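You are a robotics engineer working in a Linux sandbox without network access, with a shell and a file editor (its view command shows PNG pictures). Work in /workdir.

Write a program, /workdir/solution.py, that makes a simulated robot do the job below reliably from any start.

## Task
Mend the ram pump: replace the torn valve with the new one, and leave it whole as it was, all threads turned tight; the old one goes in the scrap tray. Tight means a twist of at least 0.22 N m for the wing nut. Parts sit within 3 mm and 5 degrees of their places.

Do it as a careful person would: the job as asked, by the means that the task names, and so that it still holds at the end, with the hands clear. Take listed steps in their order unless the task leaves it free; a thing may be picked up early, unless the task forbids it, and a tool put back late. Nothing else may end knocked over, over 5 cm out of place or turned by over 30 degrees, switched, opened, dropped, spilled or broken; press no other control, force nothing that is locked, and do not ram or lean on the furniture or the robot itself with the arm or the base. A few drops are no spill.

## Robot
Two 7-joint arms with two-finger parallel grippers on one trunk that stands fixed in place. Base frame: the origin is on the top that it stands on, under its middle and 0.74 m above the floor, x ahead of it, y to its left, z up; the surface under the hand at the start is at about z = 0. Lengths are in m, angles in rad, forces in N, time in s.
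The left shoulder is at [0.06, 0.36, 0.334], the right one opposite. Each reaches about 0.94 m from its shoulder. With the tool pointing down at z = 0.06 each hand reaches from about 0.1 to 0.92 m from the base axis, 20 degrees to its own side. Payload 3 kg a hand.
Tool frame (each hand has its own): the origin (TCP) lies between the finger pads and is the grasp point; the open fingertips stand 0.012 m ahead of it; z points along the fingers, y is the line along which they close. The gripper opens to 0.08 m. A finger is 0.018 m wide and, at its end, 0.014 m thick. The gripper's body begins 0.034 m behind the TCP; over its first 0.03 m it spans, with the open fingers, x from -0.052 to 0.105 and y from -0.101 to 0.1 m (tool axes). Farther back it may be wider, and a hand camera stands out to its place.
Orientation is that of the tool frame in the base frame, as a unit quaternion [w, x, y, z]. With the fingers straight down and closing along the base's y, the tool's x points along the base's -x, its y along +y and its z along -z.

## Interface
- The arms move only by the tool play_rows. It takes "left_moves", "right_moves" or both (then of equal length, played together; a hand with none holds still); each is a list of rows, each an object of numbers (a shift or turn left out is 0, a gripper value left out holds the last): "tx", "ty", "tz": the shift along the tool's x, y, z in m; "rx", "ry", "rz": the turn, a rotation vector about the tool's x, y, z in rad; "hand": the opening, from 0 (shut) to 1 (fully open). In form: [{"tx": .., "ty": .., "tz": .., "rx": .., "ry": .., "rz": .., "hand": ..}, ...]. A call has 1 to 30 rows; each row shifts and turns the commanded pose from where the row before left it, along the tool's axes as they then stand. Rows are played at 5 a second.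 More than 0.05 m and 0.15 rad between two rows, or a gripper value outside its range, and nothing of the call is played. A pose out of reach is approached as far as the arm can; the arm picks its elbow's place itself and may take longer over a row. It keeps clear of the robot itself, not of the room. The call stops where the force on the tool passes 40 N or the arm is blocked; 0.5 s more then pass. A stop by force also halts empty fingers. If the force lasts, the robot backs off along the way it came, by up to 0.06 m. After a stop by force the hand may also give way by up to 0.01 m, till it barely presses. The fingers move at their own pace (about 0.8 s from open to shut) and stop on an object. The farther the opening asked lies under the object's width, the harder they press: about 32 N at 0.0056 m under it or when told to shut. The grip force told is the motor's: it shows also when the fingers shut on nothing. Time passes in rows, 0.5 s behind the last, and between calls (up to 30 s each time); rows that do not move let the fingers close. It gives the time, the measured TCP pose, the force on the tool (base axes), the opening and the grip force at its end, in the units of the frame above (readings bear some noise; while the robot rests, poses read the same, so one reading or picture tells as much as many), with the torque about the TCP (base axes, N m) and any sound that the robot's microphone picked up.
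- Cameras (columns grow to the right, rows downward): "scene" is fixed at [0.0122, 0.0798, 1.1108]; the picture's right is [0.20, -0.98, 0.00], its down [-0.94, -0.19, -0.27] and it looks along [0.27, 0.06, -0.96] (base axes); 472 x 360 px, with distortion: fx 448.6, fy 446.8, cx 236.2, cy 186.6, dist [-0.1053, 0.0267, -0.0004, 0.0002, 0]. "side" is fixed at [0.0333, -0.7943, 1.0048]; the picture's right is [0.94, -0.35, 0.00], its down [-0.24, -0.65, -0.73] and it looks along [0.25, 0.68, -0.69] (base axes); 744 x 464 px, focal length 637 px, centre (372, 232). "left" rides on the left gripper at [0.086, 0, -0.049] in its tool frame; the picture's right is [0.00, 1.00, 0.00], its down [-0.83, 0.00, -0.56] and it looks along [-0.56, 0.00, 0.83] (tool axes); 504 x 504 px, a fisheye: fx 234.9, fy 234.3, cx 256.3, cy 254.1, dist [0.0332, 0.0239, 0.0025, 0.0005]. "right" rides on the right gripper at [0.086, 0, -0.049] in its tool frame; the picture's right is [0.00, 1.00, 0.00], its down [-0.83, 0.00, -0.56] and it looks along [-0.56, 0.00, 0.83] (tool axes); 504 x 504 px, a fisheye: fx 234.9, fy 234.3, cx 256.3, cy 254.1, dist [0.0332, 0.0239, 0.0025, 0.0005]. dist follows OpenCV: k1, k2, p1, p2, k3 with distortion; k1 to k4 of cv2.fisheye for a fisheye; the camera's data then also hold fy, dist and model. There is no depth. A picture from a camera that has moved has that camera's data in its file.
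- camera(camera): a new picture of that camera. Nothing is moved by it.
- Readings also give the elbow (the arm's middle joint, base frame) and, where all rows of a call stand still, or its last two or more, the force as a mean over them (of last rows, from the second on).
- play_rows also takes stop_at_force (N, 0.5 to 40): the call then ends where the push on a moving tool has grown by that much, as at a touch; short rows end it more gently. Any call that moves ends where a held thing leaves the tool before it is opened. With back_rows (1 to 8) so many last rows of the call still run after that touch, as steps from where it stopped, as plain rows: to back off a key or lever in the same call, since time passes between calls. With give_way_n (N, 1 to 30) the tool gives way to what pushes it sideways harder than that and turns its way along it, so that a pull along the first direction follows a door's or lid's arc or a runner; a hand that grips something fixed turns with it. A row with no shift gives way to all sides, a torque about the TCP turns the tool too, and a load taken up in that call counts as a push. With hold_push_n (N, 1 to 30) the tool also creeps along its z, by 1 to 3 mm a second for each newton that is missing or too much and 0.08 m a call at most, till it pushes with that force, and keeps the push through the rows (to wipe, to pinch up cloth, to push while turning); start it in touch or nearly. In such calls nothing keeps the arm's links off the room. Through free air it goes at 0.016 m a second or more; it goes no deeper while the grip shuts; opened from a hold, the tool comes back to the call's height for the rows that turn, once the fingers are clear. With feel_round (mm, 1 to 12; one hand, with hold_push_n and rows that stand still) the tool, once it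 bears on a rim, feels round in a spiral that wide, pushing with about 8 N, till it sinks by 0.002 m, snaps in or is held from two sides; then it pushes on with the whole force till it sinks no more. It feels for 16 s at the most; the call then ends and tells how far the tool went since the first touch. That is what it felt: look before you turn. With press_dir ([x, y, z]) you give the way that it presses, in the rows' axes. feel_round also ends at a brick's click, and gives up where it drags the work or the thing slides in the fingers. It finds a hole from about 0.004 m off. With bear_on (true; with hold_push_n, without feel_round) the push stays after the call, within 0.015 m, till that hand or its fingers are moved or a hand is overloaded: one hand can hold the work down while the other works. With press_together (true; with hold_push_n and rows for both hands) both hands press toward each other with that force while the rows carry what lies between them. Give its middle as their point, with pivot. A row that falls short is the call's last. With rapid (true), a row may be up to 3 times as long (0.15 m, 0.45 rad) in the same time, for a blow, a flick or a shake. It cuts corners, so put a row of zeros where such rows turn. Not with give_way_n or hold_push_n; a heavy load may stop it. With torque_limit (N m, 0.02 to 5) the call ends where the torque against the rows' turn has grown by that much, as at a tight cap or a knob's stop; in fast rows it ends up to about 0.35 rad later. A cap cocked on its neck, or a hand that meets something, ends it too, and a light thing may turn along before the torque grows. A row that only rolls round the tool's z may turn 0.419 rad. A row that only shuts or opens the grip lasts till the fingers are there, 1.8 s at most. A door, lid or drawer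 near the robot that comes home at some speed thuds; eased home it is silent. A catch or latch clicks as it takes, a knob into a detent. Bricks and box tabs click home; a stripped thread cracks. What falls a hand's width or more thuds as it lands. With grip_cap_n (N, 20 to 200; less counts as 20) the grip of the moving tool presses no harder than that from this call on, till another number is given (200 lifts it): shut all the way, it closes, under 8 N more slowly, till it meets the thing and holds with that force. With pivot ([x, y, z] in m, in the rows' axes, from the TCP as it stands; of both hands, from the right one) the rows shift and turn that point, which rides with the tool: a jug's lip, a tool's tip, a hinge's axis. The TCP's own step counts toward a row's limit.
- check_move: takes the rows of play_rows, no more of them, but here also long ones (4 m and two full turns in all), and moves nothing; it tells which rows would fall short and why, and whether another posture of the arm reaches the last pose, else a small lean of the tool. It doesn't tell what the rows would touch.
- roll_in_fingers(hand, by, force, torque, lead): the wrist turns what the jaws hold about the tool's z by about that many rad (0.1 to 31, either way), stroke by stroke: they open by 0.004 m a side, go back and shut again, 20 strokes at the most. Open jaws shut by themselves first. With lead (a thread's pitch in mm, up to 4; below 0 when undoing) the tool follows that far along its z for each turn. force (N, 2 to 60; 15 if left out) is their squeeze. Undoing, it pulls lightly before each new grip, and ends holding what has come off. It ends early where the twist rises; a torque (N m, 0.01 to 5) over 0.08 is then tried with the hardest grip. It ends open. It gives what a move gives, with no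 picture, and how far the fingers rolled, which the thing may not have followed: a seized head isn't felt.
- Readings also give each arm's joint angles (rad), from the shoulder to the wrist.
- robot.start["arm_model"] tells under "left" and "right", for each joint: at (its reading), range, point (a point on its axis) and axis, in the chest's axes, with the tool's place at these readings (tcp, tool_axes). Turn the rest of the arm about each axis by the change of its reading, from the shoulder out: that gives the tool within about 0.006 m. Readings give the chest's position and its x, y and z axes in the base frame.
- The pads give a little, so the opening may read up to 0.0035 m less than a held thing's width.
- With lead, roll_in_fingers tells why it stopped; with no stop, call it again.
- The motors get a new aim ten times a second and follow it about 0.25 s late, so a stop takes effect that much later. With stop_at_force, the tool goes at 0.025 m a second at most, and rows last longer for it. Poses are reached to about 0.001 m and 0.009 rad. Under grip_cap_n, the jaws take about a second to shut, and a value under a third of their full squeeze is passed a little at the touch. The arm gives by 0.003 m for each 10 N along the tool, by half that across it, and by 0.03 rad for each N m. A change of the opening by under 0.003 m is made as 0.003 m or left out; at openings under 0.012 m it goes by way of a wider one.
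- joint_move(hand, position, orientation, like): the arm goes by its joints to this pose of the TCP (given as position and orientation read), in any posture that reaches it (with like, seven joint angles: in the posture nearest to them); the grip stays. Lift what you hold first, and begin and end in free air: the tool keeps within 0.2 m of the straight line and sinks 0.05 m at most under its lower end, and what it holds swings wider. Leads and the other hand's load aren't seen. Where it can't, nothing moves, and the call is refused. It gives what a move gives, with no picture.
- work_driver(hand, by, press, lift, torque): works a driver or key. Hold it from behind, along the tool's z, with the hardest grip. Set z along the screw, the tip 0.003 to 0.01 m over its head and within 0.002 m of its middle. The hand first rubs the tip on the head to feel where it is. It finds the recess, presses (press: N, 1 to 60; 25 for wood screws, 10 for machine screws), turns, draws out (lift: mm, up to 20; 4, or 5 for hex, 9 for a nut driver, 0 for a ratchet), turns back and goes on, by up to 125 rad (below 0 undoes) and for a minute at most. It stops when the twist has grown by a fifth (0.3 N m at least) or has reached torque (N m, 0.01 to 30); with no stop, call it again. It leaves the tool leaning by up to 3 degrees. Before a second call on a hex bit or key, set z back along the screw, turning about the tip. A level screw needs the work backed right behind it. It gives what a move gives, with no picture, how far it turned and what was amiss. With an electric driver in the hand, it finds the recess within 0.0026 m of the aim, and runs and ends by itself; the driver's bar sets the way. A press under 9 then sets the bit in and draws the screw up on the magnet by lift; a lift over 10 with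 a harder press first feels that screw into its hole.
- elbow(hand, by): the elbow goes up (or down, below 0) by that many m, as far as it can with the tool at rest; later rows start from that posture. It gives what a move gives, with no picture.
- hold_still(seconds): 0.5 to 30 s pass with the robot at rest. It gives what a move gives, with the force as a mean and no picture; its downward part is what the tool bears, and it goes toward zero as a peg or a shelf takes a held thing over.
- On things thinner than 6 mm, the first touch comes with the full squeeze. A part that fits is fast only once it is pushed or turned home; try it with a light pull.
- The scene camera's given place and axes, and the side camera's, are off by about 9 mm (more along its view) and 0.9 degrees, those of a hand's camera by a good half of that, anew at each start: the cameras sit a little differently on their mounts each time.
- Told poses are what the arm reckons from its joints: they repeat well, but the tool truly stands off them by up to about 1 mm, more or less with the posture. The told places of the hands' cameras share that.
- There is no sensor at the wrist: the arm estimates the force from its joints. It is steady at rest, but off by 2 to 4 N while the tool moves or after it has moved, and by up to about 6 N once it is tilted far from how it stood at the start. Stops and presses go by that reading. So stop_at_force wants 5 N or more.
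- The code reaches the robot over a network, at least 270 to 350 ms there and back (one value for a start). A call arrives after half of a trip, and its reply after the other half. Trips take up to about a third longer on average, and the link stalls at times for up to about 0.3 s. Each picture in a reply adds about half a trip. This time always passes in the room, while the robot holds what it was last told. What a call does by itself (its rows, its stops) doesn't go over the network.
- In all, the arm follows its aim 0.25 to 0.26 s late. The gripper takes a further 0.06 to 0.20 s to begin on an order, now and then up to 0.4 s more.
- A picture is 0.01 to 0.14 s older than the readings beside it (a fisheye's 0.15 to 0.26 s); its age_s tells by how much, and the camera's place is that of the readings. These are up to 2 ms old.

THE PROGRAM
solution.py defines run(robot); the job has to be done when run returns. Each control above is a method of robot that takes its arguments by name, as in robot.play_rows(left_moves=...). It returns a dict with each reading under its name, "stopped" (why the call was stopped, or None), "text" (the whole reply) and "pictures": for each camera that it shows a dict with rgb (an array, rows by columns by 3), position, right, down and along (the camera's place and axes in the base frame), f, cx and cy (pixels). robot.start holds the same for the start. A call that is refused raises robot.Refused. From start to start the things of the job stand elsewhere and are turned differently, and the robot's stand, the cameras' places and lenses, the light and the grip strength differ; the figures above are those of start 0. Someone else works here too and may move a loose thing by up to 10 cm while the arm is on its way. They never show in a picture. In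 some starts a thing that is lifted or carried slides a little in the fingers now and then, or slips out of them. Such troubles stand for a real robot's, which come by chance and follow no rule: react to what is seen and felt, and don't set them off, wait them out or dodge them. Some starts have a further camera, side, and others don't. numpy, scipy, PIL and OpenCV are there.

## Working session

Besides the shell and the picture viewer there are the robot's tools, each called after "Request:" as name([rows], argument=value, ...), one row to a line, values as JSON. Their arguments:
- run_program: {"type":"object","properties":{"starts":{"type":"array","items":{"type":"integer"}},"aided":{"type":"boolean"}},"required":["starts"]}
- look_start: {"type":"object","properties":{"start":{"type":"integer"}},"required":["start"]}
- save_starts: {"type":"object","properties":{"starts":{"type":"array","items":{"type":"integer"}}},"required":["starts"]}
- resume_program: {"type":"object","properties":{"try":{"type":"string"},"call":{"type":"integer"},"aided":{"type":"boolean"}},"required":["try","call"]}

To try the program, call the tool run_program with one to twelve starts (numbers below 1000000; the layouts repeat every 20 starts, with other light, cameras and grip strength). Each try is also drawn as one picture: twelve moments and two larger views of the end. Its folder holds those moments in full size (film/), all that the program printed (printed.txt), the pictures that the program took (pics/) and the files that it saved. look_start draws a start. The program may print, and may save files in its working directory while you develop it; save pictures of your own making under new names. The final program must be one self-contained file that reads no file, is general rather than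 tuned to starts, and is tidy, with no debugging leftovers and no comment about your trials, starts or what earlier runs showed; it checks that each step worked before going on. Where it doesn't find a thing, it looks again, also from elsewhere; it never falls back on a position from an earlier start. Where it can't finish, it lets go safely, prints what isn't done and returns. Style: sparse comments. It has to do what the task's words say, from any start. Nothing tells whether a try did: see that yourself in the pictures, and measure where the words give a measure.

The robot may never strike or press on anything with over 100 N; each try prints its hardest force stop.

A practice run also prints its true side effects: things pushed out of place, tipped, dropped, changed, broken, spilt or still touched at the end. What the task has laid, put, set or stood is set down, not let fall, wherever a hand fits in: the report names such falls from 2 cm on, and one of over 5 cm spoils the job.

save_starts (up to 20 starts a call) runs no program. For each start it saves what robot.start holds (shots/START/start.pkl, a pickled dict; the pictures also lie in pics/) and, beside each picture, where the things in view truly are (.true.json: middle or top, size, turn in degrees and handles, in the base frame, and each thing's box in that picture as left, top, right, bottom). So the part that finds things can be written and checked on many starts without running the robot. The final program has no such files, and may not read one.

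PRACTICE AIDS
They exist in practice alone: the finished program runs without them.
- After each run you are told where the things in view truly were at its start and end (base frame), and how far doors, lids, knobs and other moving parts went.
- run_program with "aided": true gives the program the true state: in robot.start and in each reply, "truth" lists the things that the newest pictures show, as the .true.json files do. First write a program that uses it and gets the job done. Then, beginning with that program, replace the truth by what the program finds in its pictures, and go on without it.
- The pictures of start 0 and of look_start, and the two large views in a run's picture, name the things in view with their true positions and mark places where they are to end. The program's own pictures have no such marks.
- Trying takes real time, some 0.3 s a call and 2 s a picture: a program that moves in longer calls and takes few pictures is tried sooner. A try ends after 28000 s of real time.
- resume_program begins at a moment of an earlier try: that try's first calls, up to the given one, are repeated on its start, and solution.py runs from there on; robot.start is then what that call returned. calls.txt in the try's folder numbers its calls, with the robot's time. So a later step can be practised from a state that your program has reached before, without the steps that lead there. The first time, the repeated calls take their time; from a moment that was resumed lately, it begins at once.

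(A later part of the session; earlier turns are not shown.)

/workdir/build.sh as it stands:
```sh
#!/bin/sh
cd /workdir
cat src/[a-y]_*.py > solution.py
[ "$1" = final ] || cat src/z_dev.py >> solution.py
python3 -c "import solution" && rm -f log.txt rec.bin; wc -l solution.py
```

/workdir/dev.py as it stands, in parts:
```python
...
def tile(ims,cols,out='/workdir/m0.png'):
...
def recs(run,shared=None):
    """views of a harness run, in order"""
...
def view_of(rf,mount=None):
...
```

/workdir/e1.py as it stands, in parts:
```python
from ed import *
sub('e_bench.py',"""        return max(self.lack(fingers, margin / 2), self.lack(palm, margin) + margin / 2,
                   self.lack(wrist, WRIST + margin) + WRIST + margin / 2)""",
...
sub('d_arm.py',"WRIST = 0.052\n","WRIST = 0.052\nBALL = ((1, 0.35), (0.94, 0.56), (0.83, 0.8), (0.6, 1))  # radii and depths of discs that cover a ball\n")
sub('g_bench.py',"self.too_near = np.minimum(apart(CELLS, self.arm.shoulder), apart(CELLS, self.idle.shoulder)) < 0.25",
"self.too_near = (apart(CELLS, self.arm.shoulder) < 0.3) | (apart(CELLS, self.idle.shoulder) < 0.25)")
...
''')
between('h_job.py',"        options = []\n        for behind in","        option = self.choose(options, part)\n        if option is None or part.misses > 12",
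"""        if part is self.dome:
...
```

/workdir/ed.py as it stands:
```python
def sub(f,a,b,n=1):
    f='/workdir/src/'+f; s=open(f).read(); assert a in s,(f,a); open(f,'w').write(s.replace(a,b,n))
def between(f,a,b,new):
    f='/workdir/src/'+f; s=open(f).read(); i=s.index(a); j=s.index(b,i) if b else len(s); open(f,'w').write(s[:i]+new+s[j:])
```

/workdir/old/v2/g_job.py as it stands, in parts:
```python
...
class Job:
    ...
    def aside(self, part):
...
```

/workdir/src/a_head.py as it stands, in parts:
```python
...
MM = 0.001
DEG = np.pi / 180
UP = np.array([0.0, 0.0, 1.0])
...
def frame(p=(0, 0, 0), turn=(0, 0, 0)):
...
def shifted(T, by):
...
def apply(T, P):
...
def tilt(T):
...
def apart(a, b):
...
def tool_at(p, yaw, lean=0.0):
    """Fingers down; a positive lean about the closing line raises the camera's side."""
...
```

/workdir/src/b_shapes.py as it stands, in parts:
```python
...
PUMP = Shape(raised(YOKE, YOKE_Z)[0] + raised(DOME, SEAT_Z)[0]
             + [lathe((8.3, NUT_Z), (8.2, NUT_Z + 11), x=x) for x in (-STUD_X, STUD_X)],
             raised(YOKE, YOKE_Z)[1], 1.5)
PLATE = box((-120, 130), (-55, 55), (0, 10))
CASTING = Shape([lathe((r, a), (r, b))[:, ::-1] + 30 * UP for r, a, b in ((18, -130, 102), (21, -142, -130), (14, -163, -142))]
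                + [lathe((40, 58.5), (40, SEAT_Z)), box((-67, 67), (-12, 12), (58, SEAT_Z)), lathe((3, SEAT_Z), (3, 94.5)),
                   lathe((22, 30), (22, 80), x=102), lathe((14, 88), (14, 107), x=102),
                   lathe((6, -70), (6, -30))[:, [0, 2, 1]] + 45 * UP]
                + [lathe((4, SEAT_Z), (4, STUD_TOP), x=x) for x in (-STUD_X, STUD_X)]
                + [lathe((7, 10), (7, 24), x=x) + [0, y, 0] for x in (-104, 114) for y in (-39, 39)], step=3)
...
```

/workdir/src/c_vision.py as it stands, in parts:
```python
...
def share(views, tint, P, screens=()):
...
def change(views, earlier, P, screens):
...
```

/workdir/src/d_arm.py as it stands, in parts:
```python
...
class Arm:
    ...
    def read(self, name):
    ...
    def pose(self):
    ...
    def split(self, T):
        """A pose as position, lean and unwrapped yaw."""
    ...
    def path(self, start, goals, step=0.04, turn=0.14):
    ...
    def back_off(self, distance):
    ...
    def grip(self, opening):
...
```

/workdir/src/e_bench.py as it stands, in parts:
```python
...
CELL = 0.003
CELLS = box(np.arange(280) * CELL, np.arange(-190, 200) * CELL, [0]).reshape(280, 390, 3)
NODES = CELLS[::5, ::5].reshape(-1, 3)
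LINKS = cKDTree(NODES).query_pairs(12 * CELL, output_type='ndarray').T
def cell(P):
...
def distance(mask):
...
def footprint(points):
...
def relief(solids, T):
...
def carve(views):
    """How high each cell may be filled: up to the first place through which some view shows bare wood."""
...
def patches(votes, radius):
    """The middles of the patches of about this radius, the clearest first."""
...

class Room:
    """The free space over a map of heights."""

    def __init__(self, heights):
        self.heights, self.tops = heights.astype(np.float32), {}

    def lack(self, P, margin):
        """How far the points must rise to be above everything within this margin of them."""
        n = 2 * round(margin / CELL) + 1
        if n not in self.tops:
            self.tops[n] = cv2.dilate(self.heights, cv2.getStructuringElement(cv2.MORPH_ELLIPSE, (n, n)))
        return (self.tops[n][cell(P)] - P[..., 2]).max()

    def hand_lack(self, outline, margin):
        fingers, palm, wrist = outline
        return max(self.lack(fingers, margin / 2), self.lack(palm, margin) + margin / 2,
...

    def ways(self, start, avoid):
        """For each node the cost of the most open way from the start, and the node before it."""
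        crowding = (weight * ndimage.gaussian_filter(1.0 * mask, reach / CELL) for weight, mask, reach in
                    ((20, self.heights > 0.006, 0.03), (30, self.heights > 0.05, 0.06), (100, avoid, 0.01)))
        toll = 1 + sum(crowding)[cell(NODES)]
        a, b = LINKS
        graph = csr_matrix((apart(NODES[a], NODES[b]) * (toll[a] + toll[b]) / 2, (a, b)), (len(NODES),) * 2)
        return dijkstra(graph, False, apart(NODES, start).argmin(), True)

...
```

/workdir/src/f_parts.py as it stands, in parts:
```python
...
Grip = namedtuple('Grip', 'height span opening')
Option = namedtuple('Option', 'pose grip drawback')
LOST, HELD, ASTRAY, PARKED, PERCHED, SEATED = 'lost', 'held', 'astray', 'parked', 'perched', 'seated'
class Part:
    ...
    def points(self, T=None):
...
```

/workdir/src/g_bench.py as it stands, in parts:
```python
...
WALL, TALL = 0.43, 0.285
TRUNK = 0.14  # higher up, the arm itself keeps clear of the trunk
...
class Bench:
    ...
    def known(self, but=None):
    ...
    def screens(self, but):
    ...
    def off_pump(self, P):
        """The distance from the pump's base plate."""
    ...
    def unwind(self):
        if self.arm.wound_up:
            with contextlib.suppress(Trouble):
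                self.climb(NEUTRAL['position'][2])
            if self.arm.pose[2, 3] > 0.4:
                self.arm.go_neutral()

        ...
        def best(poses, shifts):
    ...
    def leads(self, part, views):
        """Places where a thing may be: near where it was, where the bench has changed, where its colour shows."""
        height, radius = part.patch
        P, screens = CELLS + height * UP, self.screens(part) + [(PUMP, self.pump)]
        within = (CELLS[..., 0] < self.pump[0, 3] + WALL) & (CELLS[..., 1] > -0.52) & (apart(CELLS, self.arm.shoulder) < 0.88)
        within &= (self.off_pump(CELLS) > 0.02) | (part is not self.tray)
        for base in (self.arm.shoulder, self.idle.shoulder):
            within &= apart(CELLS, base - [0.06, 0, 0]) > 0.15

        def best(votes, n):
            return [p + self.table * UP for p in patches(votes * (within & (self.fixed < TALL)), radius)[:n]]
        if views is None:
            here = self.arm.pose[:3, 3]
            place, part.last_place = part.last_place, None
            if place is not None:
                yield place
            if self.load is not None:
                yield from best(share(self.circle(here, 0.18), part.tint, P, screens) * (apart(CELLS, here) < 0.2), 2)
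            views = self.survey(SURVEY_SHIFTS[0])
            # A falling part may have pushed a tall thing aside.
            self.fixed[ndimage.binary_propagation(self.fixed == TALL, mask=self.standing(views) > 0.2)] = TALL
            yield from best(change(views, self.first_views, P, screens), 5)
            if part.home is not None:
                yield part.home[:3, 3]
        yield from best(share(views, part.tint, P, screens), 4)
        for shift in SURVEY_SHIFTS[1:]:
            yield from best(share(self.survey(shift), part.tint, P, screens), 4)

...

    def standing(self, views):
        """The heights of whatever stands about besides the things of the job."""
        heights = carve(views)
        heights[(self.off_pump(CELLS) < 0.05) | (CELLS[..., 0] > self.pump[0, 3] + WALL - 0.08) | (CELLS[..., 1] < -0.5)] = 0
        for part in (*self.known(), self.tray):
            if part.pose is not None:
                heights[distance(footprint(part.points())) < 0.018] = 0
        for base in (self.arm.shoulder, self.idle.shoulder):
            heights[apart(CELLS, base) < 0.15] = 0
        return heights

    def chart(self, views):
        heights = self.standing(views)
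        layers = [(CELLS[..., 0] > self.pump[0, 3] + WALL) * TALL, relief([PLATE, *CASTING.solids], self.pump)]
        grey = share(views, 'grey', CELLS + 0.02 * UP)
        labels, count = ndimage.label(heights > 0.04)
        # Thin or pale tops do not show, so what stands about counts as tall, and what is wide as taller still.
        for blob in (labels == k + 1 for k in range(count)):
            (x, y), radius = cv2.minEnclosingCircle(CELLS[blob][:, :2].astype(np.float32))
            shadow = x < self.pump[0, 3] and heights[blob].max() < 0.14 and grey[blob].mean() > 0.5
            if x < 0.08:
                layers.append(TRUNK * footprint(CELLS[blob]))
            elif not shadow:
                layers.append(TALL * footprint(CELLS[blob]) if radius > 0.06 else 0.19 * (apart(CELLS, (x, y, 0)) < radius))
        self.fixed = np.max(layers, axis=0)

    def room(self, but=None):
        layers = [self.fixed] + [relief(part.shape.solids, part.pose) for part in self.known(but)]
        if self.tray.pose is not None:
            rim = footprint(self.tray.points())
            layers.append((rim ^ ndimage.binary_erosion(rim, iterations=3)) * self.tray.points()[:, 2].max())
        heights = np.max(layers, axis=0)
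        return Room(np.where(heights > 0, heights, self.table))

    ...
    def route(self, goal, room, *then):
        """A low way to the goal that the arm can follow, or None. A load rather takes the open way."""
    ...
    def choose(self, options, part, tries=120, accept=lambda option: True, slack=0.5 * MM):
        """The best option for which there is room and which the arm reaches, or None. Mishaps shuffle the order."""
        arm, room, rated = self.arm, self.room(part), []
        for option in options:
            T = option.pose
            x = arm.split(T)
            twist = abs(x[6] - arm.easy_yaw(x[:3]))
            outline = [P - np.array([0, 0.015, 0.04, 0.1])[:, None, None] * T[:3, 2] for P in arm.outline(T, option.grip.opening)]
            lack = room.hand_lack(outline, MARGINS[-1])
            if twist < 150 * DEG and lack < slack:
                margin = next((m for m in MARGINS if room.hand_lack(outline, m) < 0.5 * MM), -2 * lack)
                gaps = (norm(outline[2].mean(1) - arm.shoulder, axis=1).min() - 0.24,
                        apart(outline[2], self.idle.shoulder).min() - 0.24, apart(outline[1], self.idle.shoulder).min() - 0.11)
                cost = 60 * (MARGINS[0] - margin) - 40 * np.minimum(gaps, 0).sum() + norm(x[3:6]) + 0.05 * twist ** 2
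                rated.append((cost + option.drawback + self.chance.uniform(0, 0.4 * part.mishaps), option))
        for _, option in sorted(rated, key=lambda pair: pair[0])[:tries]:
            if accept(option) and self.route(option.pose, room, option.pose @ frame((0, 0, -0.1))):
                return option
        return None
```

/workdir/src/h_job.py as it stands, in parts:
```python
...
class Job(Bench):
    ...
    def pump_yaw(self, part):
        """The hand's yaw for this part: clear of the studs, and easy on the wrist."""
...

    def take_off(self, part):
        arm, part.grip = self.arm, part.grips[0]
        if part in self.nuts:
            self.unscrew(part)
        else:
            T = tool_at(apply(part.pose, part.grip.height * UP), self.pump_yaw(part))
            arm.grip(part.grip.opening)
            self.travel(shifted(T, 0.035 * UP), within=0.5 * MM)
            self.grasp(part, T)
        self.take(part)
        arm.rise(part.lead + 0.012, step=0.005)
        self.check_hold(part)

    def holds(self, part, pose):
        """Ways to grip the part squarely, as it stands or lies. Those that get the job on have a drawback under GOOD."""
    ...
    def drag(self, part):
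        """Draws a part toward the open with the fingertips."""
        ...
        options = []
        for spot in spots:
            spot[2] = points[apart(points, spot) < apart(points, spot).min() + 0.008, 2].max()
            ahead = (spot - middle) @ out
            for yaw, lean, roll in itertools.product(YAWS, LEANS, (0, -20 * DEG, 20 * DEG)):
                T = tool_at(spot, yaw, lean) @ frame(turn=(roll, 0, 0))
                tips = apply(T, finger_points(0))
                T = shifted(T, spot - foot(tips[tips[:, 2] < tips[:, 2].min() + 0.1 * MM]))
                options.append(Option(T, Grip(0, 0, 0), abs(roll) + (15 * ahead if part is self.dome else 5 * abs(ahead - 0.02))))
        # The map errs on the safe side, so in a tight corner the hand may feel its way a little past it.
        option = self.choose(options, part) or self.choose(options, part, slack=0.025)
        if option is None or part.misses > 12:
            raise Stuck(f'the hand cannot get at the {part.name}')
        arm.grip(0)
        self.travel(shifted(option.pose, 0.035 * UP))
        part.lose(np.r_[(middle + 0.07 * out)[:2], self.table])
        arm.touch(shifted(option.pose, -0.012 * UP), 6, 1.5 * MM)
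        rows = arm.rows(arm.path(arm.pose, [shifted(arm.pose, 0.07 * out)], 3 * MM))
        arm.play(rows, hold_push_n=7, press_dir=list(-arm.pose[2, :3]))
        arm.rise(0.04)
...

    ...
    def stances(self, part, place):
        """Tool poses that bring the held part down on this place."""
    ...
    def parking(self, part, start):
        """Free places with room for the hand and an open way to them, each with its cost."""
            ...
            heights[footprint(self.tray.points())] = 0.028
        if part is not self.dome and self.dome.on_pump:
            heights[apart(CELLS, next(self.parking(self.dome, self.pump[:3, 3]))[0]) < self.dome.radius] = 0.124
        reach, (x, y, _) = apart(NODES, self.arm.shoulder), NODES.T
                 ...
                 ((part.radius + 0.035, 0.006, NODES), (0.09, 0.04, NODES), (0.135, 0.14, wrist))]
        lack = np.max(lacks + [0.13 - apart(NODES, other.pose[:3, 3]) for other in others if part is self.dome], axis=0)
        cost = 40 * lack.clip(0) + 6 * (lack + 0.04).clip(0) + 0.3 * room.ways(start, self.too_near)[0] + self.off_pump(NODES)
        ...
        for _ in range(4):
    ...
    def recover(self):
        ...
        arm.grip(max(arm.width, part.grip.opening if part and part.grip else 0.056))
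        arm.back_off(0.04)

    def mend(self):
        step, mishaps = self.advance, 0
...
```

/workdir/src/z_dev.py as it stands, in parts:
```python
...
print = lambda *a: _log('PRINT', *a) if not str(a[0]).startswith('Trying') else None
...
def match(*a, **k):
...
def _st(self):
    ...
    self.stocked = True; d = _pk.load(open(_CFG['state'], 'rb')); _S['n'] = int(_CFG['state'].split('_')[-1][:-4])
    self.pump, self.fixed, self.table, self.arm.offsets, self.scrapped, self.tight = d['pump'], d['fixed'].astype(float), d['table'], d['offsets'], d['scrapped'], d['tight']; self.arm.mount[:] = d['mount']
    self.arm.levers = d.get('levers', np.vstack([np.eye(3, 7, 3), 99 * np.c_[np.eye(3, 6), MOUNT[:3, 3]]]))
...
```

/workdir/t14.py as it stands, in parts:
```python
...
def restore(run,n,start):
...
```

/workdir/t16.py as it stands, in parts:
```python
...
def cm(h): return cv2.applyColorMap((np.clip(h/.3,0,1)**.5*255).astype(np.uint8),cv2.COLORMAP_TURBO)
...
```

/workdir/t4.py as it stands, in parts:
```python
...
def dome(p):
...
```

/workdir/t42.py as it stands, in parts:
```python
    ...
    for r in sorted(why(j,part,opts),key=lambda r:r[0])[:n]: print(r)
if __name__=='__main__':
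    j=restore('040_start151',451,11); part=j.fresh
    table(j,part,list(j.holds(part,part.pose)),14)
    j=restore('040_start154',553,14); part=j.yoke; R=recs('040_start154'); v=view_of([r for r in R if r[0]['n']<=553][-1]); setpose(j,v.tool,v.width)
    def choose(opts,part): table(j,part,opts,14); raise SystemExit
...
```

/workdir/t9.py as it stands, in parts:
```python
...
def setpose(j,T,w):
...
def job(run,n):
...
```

```bash
cd /workdir && cut -c1-230 runs/042_start154/log.txt
```

```text
   0    0  J [ 67  16  46 193  -9 106 -39]
 371    0  J [ 67  16  46 193  -9 106 -39]
 371    0  > hunt yoke
 388  557   seen_on_pump False q0.06
 406  591   !! UNWIND [ 42 -56  12 228   6 141  51] None
 426  615   !! MOVED leaflet [582. 401. 133.] [579. 414. 133.]
 428  620   !! TROUBLE in hunt : the arm fell short of its way | q0.06 tool (602.2 195.9 286.1 y31 t176.6) w 0.0502 [  67  108   40   50  -34  164 -281]
 428  620  > recover 
 430  622   !! TROUBLE in recover : the arm fell short of its way | q0.06 tool (602.0 195.7 286.6 y31 t176.6) w 0.0502 [  67  109   40   49  -34  164 -282]
 430  622  > recover 
 432  624   !! TROUBLE in recover : the arm fell short of its way | q0.06 tool (601.1 195.3 292.6 y31 t176.8) w 0.0502 [  69  110   39   44  -33  167 -282]
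 432  624  > recover 
 434  626   !! TROUBLE in recover : the arm fell short of its way | q0.06 tool (599.8 194.4 298.8 y31 t176.8) w 0.0502 [  69  107   35   49  -29  166 -282]
 434  626  > recover 
 436  628   !! TROUBLE in recover : the arm fell short of its way | q0.06 tool (599.2 192.7 305.4 y31 t176.8) w 0.0502 [  70  108   34   43  -29  169 -283]
 436  628  > recover 
 438  630   !! TROUBLE in recover : the arm fell short of its way | q0.06 tool (597.6 191.9 311.2 y31 t176.8) w 0.0502 [  70  105   31   48  -26  168 -283]
 438  630  > recover 
 440  632   !! TROUBLE in recover : the arm fell short of its way | q0.06 tool (596.8 190.9 317.2 y31 t176.8) w 0.0502 [  71  106   31   43  -25  170 -284]
 440  632  > recover 
 442  634   !! TROUBLE in recover : the arm fell short of its way | q0.06 tool (595.8 189.0 323.1 y31 t176.8) w 0.0502 [  71  104   30   45  -25  170 -284]
 442  634  > recover 
 444  636   !! TROUBLE in recover : the arm fell short of its way | q0.06 tool (594.4 188.2 329.5 y31 t176.8) w 0.0502 [  71  104   30   44  -24  172 -284]
 444  636  > recover 
 446  638   !! TROUBLE in recover : the arm fell short of its way | q0.06 tool (593.1 186.8 335.1 y31 t176.9) w 0.0502 [  72   99   24   51  -18  169 -284]
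 446  638  > recover 
 448  641   !! TROUBLE in recover : the arm fell short of its way | q0.06 tool (591.9 185.5 341.1 y31 t176.8) w 0.0502 [  72   99   24   51  -18  170 -284]
 448  641  > recover 
 450  643   !! TROUBLE in recover : the arm fell short of its way | q0.06 tool (590.5 184.2 347.1 y31 t176.8) w 0.0502 [  73  102   24   43  -19  174 -285]
 450  643  > recover 
 452  645   !! TROUBLE in recover : the arm fell short of its way | q0.06 tool (589.2 182.7 353.3 y31 t176.8) w 0.0502 [  72  100   24   44  -19  175 -285]
 452  645  > recover 
 454  647   !! TROUBLE in recover : the arm fell short of its way | q0.06 tool (588.3 182.0 356.4 y31 t176.8) w 0.0502 [  72   99   24   46  -19  174 -284]
 454  647  > recover 
 456  649   !! TROUBLE in recover : the arm fell short of its way | q0.06 tool (588.5 179.6 362.2 y31 t177.0) w 0.0502 [  73   94   16   52  -12  172 -286]
 456  649  > recover 
 458  651   !! TROUBLE in recover : the arm fell short of its way | q0.06 tool (587.5 179.7 366.7 y31 t177.1) w 0.0502 [  75   95   13   50   -9  173 -286]
 458  651  > recover 
 460  653   !! TROUBLE in recover : the arm fell short of its way | q0.06 tool (585.8 178.5 371.8 y31 t177.1) w 0.0502 [  75   93   12   51   -8  174 -286]
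 460  653  > recover 
 462  655   !! TROUBLE in recover : the arm fell short of its way | q0.06 tool (585.2 177.6 375.9 y31 t177.2) w 0.0502 [  75   95   12   47   -8  176 -286]
 462  655  > recover 
 464  657   !! TROUBLE in recover : the arm fell short of its way | q0.06 tool (584.9 177.1 378.7 y31 t177.3) w 0.0502 [  75   95   11   46   -8  176 -287]
 464  657  > recover 
 466  660   !! TROUBLE in recover : the arm fell short of its way | q0.06 tool (583.7 176.7 380.5 y31 t177.3) w 0.0502 [  76   91    9   52   -6  174 -287]
 466  660  > recover 
 468  662   !! TROUBLE in recover : the arm fell short of its way | q0.06 tool (583.6 175.1 384.6 y31 t177.4) w 0.0502 [  77   90    7   53   -4  174 -287]
 468  662  STOPPED by harness
 468  662  END cpu 2
```

```bash
cd /workdir && cat > t49.py <<'EOF'
from t42 import *
j=restore('040_start154',371,14); part=j.yoke; R=recs('040_start154'); m=R[20][0]['mount']
F=[view_of(r,m) for r in R[:4]]; V=[view_of(r,m) for r in recs('042_start154') if 'survey' in r[0]['stack']][:4]
a=cm(j.fixed); h=j.standing(V); j.fixed[ndimage.binary_propagation(j.fixed>.28,mask=h>.2)]=TALL
P=CELLS+part.patch[0]*UP; ch=change(V,F,P,j.screens(part)+[(PUMP,j.pump)])
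ims=[a,cm(h),cm(j.fixed),cm(ch*.3)]
T=frame((.582,.401,0),-87*DEG*UP)
for im in ims: cv2.polylines(im,[np.stack(cell(apply(T,[(.21,.096,0),(.21,-.096,0),(-.21,-.096,0),(-.21,.096,0)]))[::-1],1).astype(np.int32)],True,(255,255,255))
print(patches(ch*(j.fixed<.28),part.patch[1])[:6]*1e3, j.fixed.max()==TALL)
tile([i[::-1,::-1] for i in ims],4)
EOF
python t49.py
```

```text
[[711. 408.   0.]
 [720. 597.   0.]
 [546. 147.   0.]
 [690. 201.   0.]
 [399. 192.   0.]
 [393. 132.   0.]] True
```

View /workdir/m0.png

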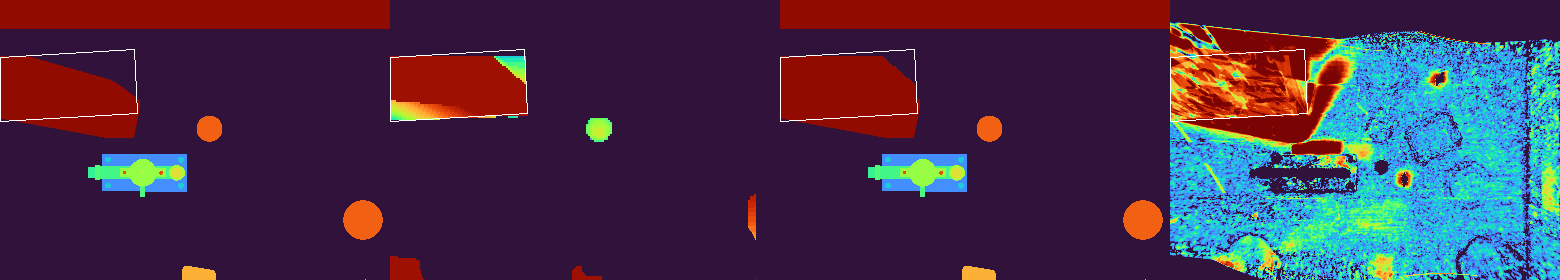

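```bash
cd /workdir && python - <<'EOF'
from ed import *
between('g_bench.py',"    def standing(self, views):","    def room(self, but=None):",
'''    def standing(self, views):
        """The cells and the height of each thing that stands about besides those of the job."""
        heights = carve(views)
        heights[(self.off_pump(CELLS) < 0.05) | (CELLS[..., 0] > self.pump[0, 3] + WALL - 0.08) | (CELLS[..., 1] < -0.5)] = 0
        for part in (*self.known(), self.tray):
            if part.pose is not None:
                heights[distance(footprint(part.points())) < 0.018] = 0
        for base in (self.arm.shoulder, self.idle.shoulder):
            heights[apart(CELLS, base) < 0.15] = 0
        labels, count = ndimage.label(heights > 0.04)
        return [(labels == k + 1, heights[labels == k + 1].max()) for k in range(count)]

    def chart(self, views):
        """Maps what stays put. Thin or pale tops do not show, so things count as tall, and wide ones as taller still."""
        layers = [(CELLS[..., 0] > self.pump[0, 3] + WALL) * TALL, relief([PLATE, *CASTING.solids], self.pump)]
        grey = share(views, 'grey', CELLS + 0.02 * UP)
        for blob, height in self.standing(views):
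            (x, y), radius = cv2.minEnclosingCircle(CELLS[blob][:, :2].astype(np.float32))
            shadow = x < self.pump[0, 3] and height < 0.14 and grey[blob].mean() > 0.5
            if x < 0.08:
                layers.append(TRUNK * footprint(CELLS[blob]))
            elif not shadow:
                layers.append(TALL * footprint(CELLS[blob]) if radius > 0.06 else 0.19 * (apart(CELLS, (x, y, 0)) < radius))
        self.fixed = np.max(layers, axis=0)

    def rechart(self, views):
        """A falling part may have pushed a tall thing aside."""
        for blob, _ in self.standing(views):
            if self.fixed[blob].max() == TALL:
                self.fixed[footprint(CELLS[blob])] = TALL

''')
between('g_bench.py',"            # A falling part may have pushed a tall thing aside.\n            self.fixed[nd","            if part.home is not None:\n                yield part.home",
"""            self.rechart(views)
            near = np.exp(-(apart(CELLS, self.pump[:3, 3] if place is None else place) / 0.25) ** 2)
            yield from best(change(views, self.first_views, P, screens) * (1 + near) / 2, 5)
""")
sub('h_job.py',"""        arm.back_off(0.04)

    def mend""","""        with contextlib.suppress(Trouble):
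            arm.back_off(0.04)

    def mend""")
sub('z_dev.py',"d['fixed'].astype(float), d['table']","d['fixed'].astype(float).round(3), d['table']")
EOF
sed -i "s/d\['fixed'\].astype(float),/d['fixed'].astype(float).round(3),/" t14.py
echo '{"state":"/workdir/runs/040_start154/state_371.pkl","troubles":6,"last":9}' > cfg.json; ./build.sh
```

```text
1660 solution.py
```

Request:
resume_program(try="040_start154", call=371, aided=true)

```text
start 154: the program ran to its end; ended at 957 s after 268 calls; force stops 1, the hardest at 40 N; side effects: none; picture: runs/043_start154/film.png
truly, at the start (base frame, m): new valve middle [0.338, -0.036, 0.011], turned -54.0 degrees; air dome middle [0.32, 0.17, 0.132], turned -90.0 degrees; yoke bar middle [0.32, 0.17, 0.187], turned -90.0 degrees; wing nut middle [0.32, 0.225, 0.202], turned -90.0 degrees; wing nut middle [0.32, 0.115, 0.202], turned -90.0 degrees; ram scrap top [0.422, -0.184, 0.004], turned -63.0 degrees; leaflet middle [0.536, 0.391, 0.133], turned -101.0 degrees
truly, at the end (base frame, m):
```

```bash
cd /workdir && cut -c1-200 runs/043_start154/log.txt | head -70
```

```text
   0    0  J [ 67  16  46 193  -9 106 -39]
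 371    0  J [ 67  16  46 193  -9 106 -39]
 371    0  > hunt yoke
 388  557   seen_on_pump False q0.07
 405  591   !! UNWIND [ 41 -56  12 228   7 141  51] None
 421  610   locate True q0.80 at (393.5 159.1 1.9 y90 t1.4) TRUE-est [ 0.4 -0.1 -1.9] tilt 180/1
 421  610  hunt (393.6 159.0 -0.2 y90 t0.0) astray TRUE-est [0.4 0.  0.2] tilt 180/0
 439  633  seen_on_pump True q0.72
 439  633  J [ 60  24  53 201 -15  92 141]
 439  633  > pick_up yoke
 439  633   > drag yoke
 440  633    choose [395.9 111.7  25.9  19.3  -5.2   0.  165. ] open 0 db 0.4
 445  653    . {'stop_at_force': 6} z25.9 F [0.3, 0.5, 0.9] Mz -0.03 w 0.0 stopped in row 26 TOUCH
 446  658    . {'hold_push_n': 7, 'press_dir': [np.float64(0.0008715171794825699), np.float64(0.3376689314119977), np.float64(0.9412645394451472)]} z25.9 F [-2.9, 4.8, 6.9] Mz -0.3 w 0.0 
 449  663  J [  23   59   48  227  -55    6 -172]
 449  663  > hunt yoke
 454  669   !! MOVED tin oiler [450. -30.  88.] [472. -41.  88.]
 467  684   locate True q0.76 at (441.8 113.0 0.1 y90 t2.9) TRUE-est [-0.1 -0.  -0.1] tilt 180/3
 467  684  hunt (442.4 113.1 -0.2 y89 t0.0) astray TRUE-est [-0.4 -0.1  0.2] tilt 180/0
 485  707  seen_on_pump True q0.72
 485  707  J [   6   47  114  198  -51  101 -252]
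 485  707  > pick_up yoke
 485  707   > drag yoke
 486  707    choose [439.3  78.2  23.7 -13.    7.5   0.   60. ] open 0 db 0.0
 492  728    . {'stop_at_force': 6} z24.3 F [-0.6, 1.0, -0.1] Mz -0.03 w 0.0 stopped in row 26 TOUCH
 493  731    . {'hold_push_n': 7, 'press_dir': [np.float64(-0.257642048155989), np.float64(-0.002274171834101571), np.float64(0.9662377570579904)]} z24.1 F [-0.9, 0.0, 1.3] Mz -0.13 w 0.0 stopped in r
 495  735  J [ 39  69  46 183 -42  97   5]
 495  735  > hunt yoke
 515  759   locate False q0.30 at (492.7 101.2 1.6 y91 t9.2) 
 545  807   locate False q0.20 at (575.6 173.1 -6.8 y1 t3.8) 
 563  829   locate True q0.76 at (461.9 101.9 0.8 y91 t3.6) 
 563  829  hunt (461.3 101.8 -0.2 y91 t0.0) astray 
 581  853  seen_on_pump True q0.72
 581  853  J [ 66  24  46 200 -13  93 140]
 581  853  > pick_up yoke
 581  853   > drag yoke
 582  853    choose [452.1  75.   27.7   4.1  24.5  -0.  222.3] open 0 db 0.4
 588  875    . {'stop_at_force': 6} z27.8 F [0.5, 0.2, -0.4] Mz -0.22 w 0.0 stopped in row 24 TOUCH
 589  880    . {'hold_push_n': 7, 'press_dir': [np.float64(0.2582661213638976), np.float64(0.3298921605720474), np.float64(0.9080031789309745)]} z27.5 F [-2.8, 1.1, 8.3] Mz -0.2 w 0.0 
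 592  885  J [  -1   89   75  173  -30  103 -305]
 592  885  > hunt yoke
 610  906   locate True q0.77 at (515.2 67.3 -0.2 y101 t1.1) TRUE-est [-0.3 -0.3  0.2] tilt 180/1
 610  906  hunt (515.3 67.3 -0.2 y101 t0.0) astray TRUE-est [-0.3 -0.3  0.2] tilt 180/0
 628  929  seen_on_pump True q0.71
 628  929  J [  34   29   81  201  -26   93 -269]
 628  929  > pick_up yoke
 628  929   > drag yoke
 629  929    choose [522.7  10.6  24.4 -12.   20.8   0.  210. ] open 0 db 0.1
 635  946    . {'stop_at_force': 6} z24.6 F [-0.3, -0.9, -0.9] Mz -0.13 w 0.0 stopped in row 27 TOUCH
 636  952    . {'hold_push_n': 7, 'press_dir': [np.float64(0.4053442672133607), np.float64(-0.0008600430021500904), np.float64(0.9141637081854094)]} z24.5 F [-1.1, 0.3, 8.0] Mz -0.16 w 0.0 
 639  957  STOPPED by harness
 639  957  END cpu 32
```

```bash
cd /workdir && python - <<'EOF'
from ed import *
sub('f_parts.py',"Option = namedtuple('Option', 'pose grip drawback')","Option = namedtuple('Option', 'pose grip drawback stroke', defaults=[None])")
sub('g_bench.py',"""            outline = [P - np.array([0, 0.015, 0.04, 0.1])[:, None, None] * T[:3, 2] for P in arm.outline(T, option.grip.opening)]
""","""            stroke = -0.1 * T[:3, 2] if option.stroke is None else option.stroke
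            outline = [P + np.array([0, 0.15, 0.4, 0.7, 1])[:, None, None] * stroke for P in arm.outline(T, option.grip.opening)]
""")
sub('g_bench.py',"0.4 * part.mishaps), option))\n        for _, option in sorted(rated, key=lambda pair: pair[0])[:tries]:\n            if accept(option) and self.route(option.pose, room, option.pose @ frame((0, 0, -0.1))):",
"0.4 * part.mishaps), option, shifted(T, stroke)))\n        for _, option, end in sorted(rated, key=lambda entry: entry[0])[:tries]:\n            if accept(option) and self.route(option.pose, room, end):")
sub('h_job.py',"""                options.append(Option(T, Grip(0, 0, 0), abs(roll) + (15 * ahead if part is self.dome else 5 * abs(ahead - 0.02))))
""","""                drawback = abs(roll) + (15 * ahead if part is self.dome else 5 * abs(ahead - 0.02))
                options += [Option(T, Grip(0, 0, 0), drawback - 30 * length, length * out) for length in (0.07, 0.03)]
""")
sub('h_job.py',"(middle + 0.07 * out)[:2]","(middle + option.stroke)[:2]")
sub('h_job.py',"[shifted(arm.pose, 0.07 * out)]","[shifted(arm.pose, option.stroke)]")
EOF
grep -n "def drag" -A40 src/h_job.py | head -44; cat > t48.py <<'EOF'
from t42 import *
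j=restore('040_start154',553,14); part=j.yoke; R=recs('040_start154'); v=view_of([r for r in R if r[0]['n']<=553][-1]); setpose(j,v.tool,v.width)
ch=j.choose
class E(Exception): pass
def choose(opts,part):
    t0=time.time(); o=ch(opts,part); k='ok'
    if o is None: o=ch(opts,part,slack=.025); k='slack'
    print(part.pose[:2,3]*1e3,k,o and (j.arm.split(o.pose)*np.r_[1e3,1e3,1e3,[1/DEG]*4],o.stroke*1e3),'%.1fs'%(time.time()-t0)); raise E(o)
j.choose=choose
for k in range(8):
    if ch(list(j.holds(part,part.pose)),part): print('hold',part.pose[:2,3]*1e3); break
    try: j.drag(part)
    except E as e:
        if e.args[0] is None: break
        part.pose=shifted(part.pose,e.args[0].stroke*.9); part.mishaps=0
EOF
python t48.py
```

```text
150:    def drag(self, part):
151-        """Draws a part toward the open with the fingertips."""
152-        arm, points = self.arm, part.points()
153-        part.mishaps += 1
154-        middle = foot(points)
155-        spots = self.room(part).way(middle, next(self.parking(part, middle))[0], self.too_near)
156-        out = (spots[:4][-1] - middle + [MM, 0, 0]) * [1, 1, 0]
157-        out /= norm(out)
158-        if part is self.dome:
159-            spots = middle + np.outer((0.6, 0.3, 0), out) * min(((points - middle) @ out).min(), 0)
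160-        else:
161-            spots = middle + part.slides @ part.pose[:3, :3].T
162-        options = []
163-        for spot in spots:
164-            spot[2] = points[apart(points, spot) < apart(points, spot).min() + 0.008, 2].max()
165-            ahead = (spot - middle) @ out
166-            for yaw, lean, roll in itertools.product(YAWS, LEANS, (0, -20 * DEG, 20 * DEG)):
167-                T = tool_at(spot, yaw, lean) @ frame(turn=(roll, 0, 0))
168-                tips = apply(T, finger_points(0))
169-                T = shifted(T, spot - foot(tips[tips[:, 2] < tips[:, 2].min() + 0.1 * MM]))
170-                drawback = abs(roll) + (15 * ahead if part is self.dome else 5 * abs(ahead - 0.02))
171-                options += [Option(T, Grip(0, 0, 0), drawback - 30 * length, length * out) for length in (0.07, 0.03)]
172-        # The map errs on the safe side, so in a tight corner the hand may feel its way a little past it.
173-        option = self.choose(options, part) or self.choose(options, part, slack=0.025)
174-        if option is None or part.misses > 12:
175-            raise Stuck(f'the hand cannot get at the {part.name}')
176-        arm.grip(0)
177-        self.travel(shifted(option.pose, 0.035 * UP))
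178-        part.lose(np.r_[(middle + option.stroke)[:2], self.table])
179-        arm.touch(shifted(option.pose, -0.012 * UP), 6, 1.5 * MM)
180-        rows = arm.rows(arm.path(arm.pose, [shifted(arm.pose, option.stroke)], 3 * MM))
181-        arm.play(rows, hold_push_n=7, press_dir=list(-arm.pose[2, :3]))
182-        arm.rise(0.04)
183-        arm.grip(FULL_OPENING)
184-
185-    # ---- putting things down
186-
187-    def upright(self, part, place, yaw):
188-        """The tool pose that stands the held part at this place with the hand at this yaw."""
189-        T = tool_at((0, 0, 0), yaw)
190-        T = frame(turn=swing((T @ part.held)[:3, 2], UP)) @ T
[394. 159.] slack None 3.5s
```

```bash
cd /workdir && cat > t50.py <<'EOF'
from t42 import *
import re,os
def steps(run):
    L=open(f'runs/{run}/log.txt').read().split('\n'); out=[]
    for l in L:
        g=re.match(r' *(\d+) +\d+  > (\w+) (.*)',l)
        if g: out.append((int(g.group(1)),g.group(2),g.group(3).strip()))
    return out
def layouts():
    by={}
    for d in sorted(glob.glob('runs/0[34]*_start*')):
        run=d[5:]; n=int(run.split('start')[1])%20
        if os.path.exists(d+'/log.txt'):
            s=[x for x in steps(run) if x[1]=='take_off']
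            if s and s[0][2]=='wing nut' and s[0][0]<110 and os.path.exists(f'{d}/state_{s[0][0]}.pkl'): by[n]=(run,s[0][0])
    return by
def plan(j):
    ways=[]; info=[]
    for part in (*j.nuts[::-1],j.yoke,j.dome,j.torn):
        part.grip=part.grips[0]; T=tool_at(apply(part.pose,part.grip.height*UP),j.pump_yaw(part)); part.held=inv(T)@part.pose; part.state=HELD
        setpose(j,shifted(T,(part.lead+.012+(.0075 if part in j.nuts else 0))*UP),part.grip.span)
        if part is j.torn: opts=[Option(T,part.grip,4*abs(x)) for x in (0,-.025,.025) for T in j.stances(part,apply(j.tray.pose,(x,0,.004)))]
        else: opts=[Option(T,part.grip,6*tilt(T@part.held)+c) for pl,c in j.parking(part,T[:3,3]) for T in j.stances(part,pl)]
        g=j.choose(opts,part).pose; r=j.route(shifted(g,.03*UP),j.room()); ways.append(np.array([T[:3,3] for T in r]))
        info.append('%d/%d'%(norm(np.diff(ways[-1],axis=0),axis=1).sum()*100,ways[-1][:,2].max()*100))
        part.pose=g@part.held;part.held=None;part.state=PARKED
    return ways,info
if __name__=='__main__':
    by=layouts(); ims=[]; print(sorted(by))
    for n in sorted(by):
        j=restore(*by[n],n); ways,info=plan(j); print(n,*info,end=' | ')
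        im=cm(j.room().heights)
        for w,c in zip(ways,((0,255,255),(0,255,255),(255,255,255),(0,0,255),(200,200,0))): cv2.polylines(im,[np.stack(cell(w)[::-1],1).astype(np.int32)],False,c)
        im=np.ascontiguousarray(im[::-1,::-1][20:,50:]); cv2.putText(im,str(n),(2,255),0,.5,(255,255,255)); ims.append(im)
    tile(ims,5)
EOF
time python t50.py
```

```text
[0, 1, 2, 3, 4, 5, 6, 7, 8, 9, 10, 11, 12, 13, 14, 15, 16, 17, 19]
0 34/22 74/22 69/22 32/19 42/19 | 1 42/22 28/22 74/22 27/19 80/18 | 2 37/22 46/22 76/26 24/19 43/19 | 3 38/22 30/26 75/31 57/19 42/18 | 4 43/22 39/22 72/22 70/19 47/18 | 5 88/26 77/26 73/26 25/19 51/19 | 6 56/22 33/22 73/22 27/19 78/18 | 7 65/26 32/22 89/31 64/25 76/25 | 8 35/22 49/22 94/22 45/19 44/18 | 9 84/26 80/22 77/22 26/19 51/19 | 10 77/26 31/22 84/22 68/19 56/18 | 11 64/22 29/22 72/22 40/19 38/18 | 12 45/26 74/26 95/31 79/25 26/18 | 13 74/22 32/22 86/22 35/19 79/18 | 14 60/26 68/26 89/26 29/19 70/18 | 15 80/24 31/22 64/22 26/19 73/18 | 16 37/22 35/22 70/22 26/19 73/19 | 17 78/26 28/22 83/24 39/19 79/18 | 19 75/22 55/22 71/26 34/19 46/19 | 
real	1m15.622s
user	1m15.397s
sys	0m0.248s
```

View /workdir/m0.png

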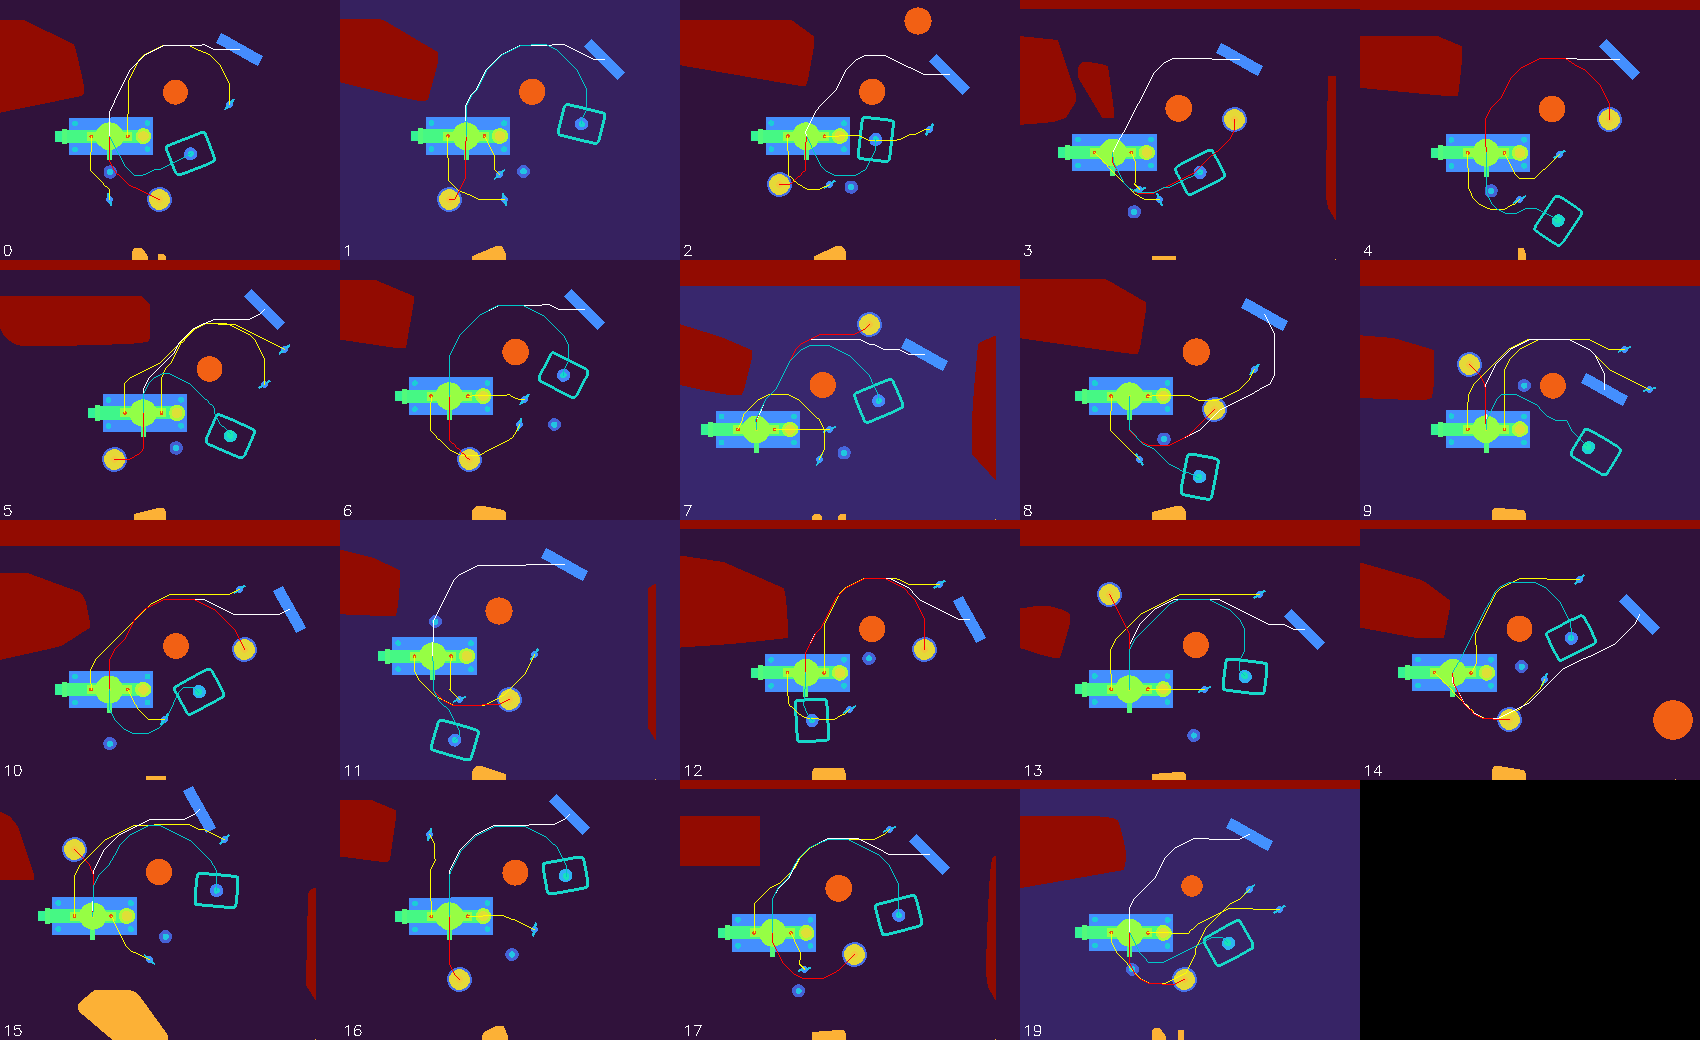

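```bash
cd /workdir && python - <<'EOF'
from ed import *
between('e_bench.py',"class Room:","    def lack(self",'''class Room:
    """The free space over a map of heights, for an arm with this shoulder."""

    def __init__(self, heights, shoulder):
        self.heights, self.tops = heights.astype(np.float32), {}
        self.wrists = NODES + (shoulder - NODES) * 0.088 / (apart(NODES, shoulder)[:, None] + MM)

''')
between('e_bench.py',"    def ways(self, start, avoid):","        a, b = LINKS",'''    def ways(self, start, avoid):
        """For each node the cost of a way from the start over places that the hand can get at, and the node before it."""
        toll = 1 + sum(weight * ndimage.gaussian_filter(1.0 * mask, reach / CELL)[cell(P)] for weight, mask, reach, P in (
            (10, self.heights > 0.006, 0.03, NODES), (20, self.heights > 0.05, 0.05, NODES), (100, avoid, 0.01, NODES),
            (40, self.heights > 0.14, 0.08, NODES), (100, self.heights > 0.14, 0.06, self.wrists)))
''')
sub('g_bench.py',"Room(np.where(heights > 0, heights, self.table))","Room(np.where(heights > 0, heights, self.table), self.arm.shoulder)")
between('h_job.py',"        if part is not self.dome and self.dome.on_pump:\n            heights[apart","        lack = np.max(lacks +",
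'''        for larger, height in ((self.dome, 0.124), (self.yoke, 0.01)):
            if larger is part:
                break
            if larger.on_pump:
                heights[apart(CELLS, next(self.parking(larger, self.pump[:3, 3]))[0]) < min(larger.radius, 0.05)] = height
        reach, (x, y, _) = apart(NODES, self.arm.shoulder), NODES.T
        lacks = [want - distance(heights > height)[cell(P)] for want, height, P in
                 ((min(part.radius + 0.035, 0.085), 0.006, NODES), (0.09, 0.04, NODES), (0.135, 0.14, room.wrists))]
''')
EOF
time python t50.py
```

```text
[0, 1, 2, 3, 4, 5, 6, 7, 8, 9, 10, 11, 12, 13, 14, 15, 16, 17, 19]
0 34/22 59/22 68/22 32/19 42/19 | 1 58/22 60/22 36/22 26/19 56/18 | 2 39/22 47/22 73/22 24/19 42/19 | 3 38/22 30/26 83/26 56/22 41/18 | 4 43/22 63/22 61/22 41/19 46/18 | 5 77/22 56/22 77/22 24/19 46/19 | 6 63/22 60/22 40/22 26/19 53/19 | 7 46/26 63/22 43/24 89/30 67/23 | 8 78/22 32/22 33/22 47/30 42/19 | 9 88/22 62/22 45/22 26/19 56/19 | 10 44/22 71/22 88/22 62/19 55/18 | 11 36/22 33/22 66/22 47/30 40/18 | 12 48/26 33/22 79/22 62/30 26/18 | 13 84/22 67/22 90/22 26/19 61/18 | 14 36/26 44/22 87/26 40/30 60/19 | 15 59/22 75/22 42/22 22/19 54/19 | 16 47/22 29/22 47/22 25/19 60/19 | 17 34/22 31/22 79/22 47/30 62/18 | 19 81/22 65/22 79/22 31/19 46/19 | 
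real	1m40.227s
user	1m38.110s
sys	0m0.201s
```

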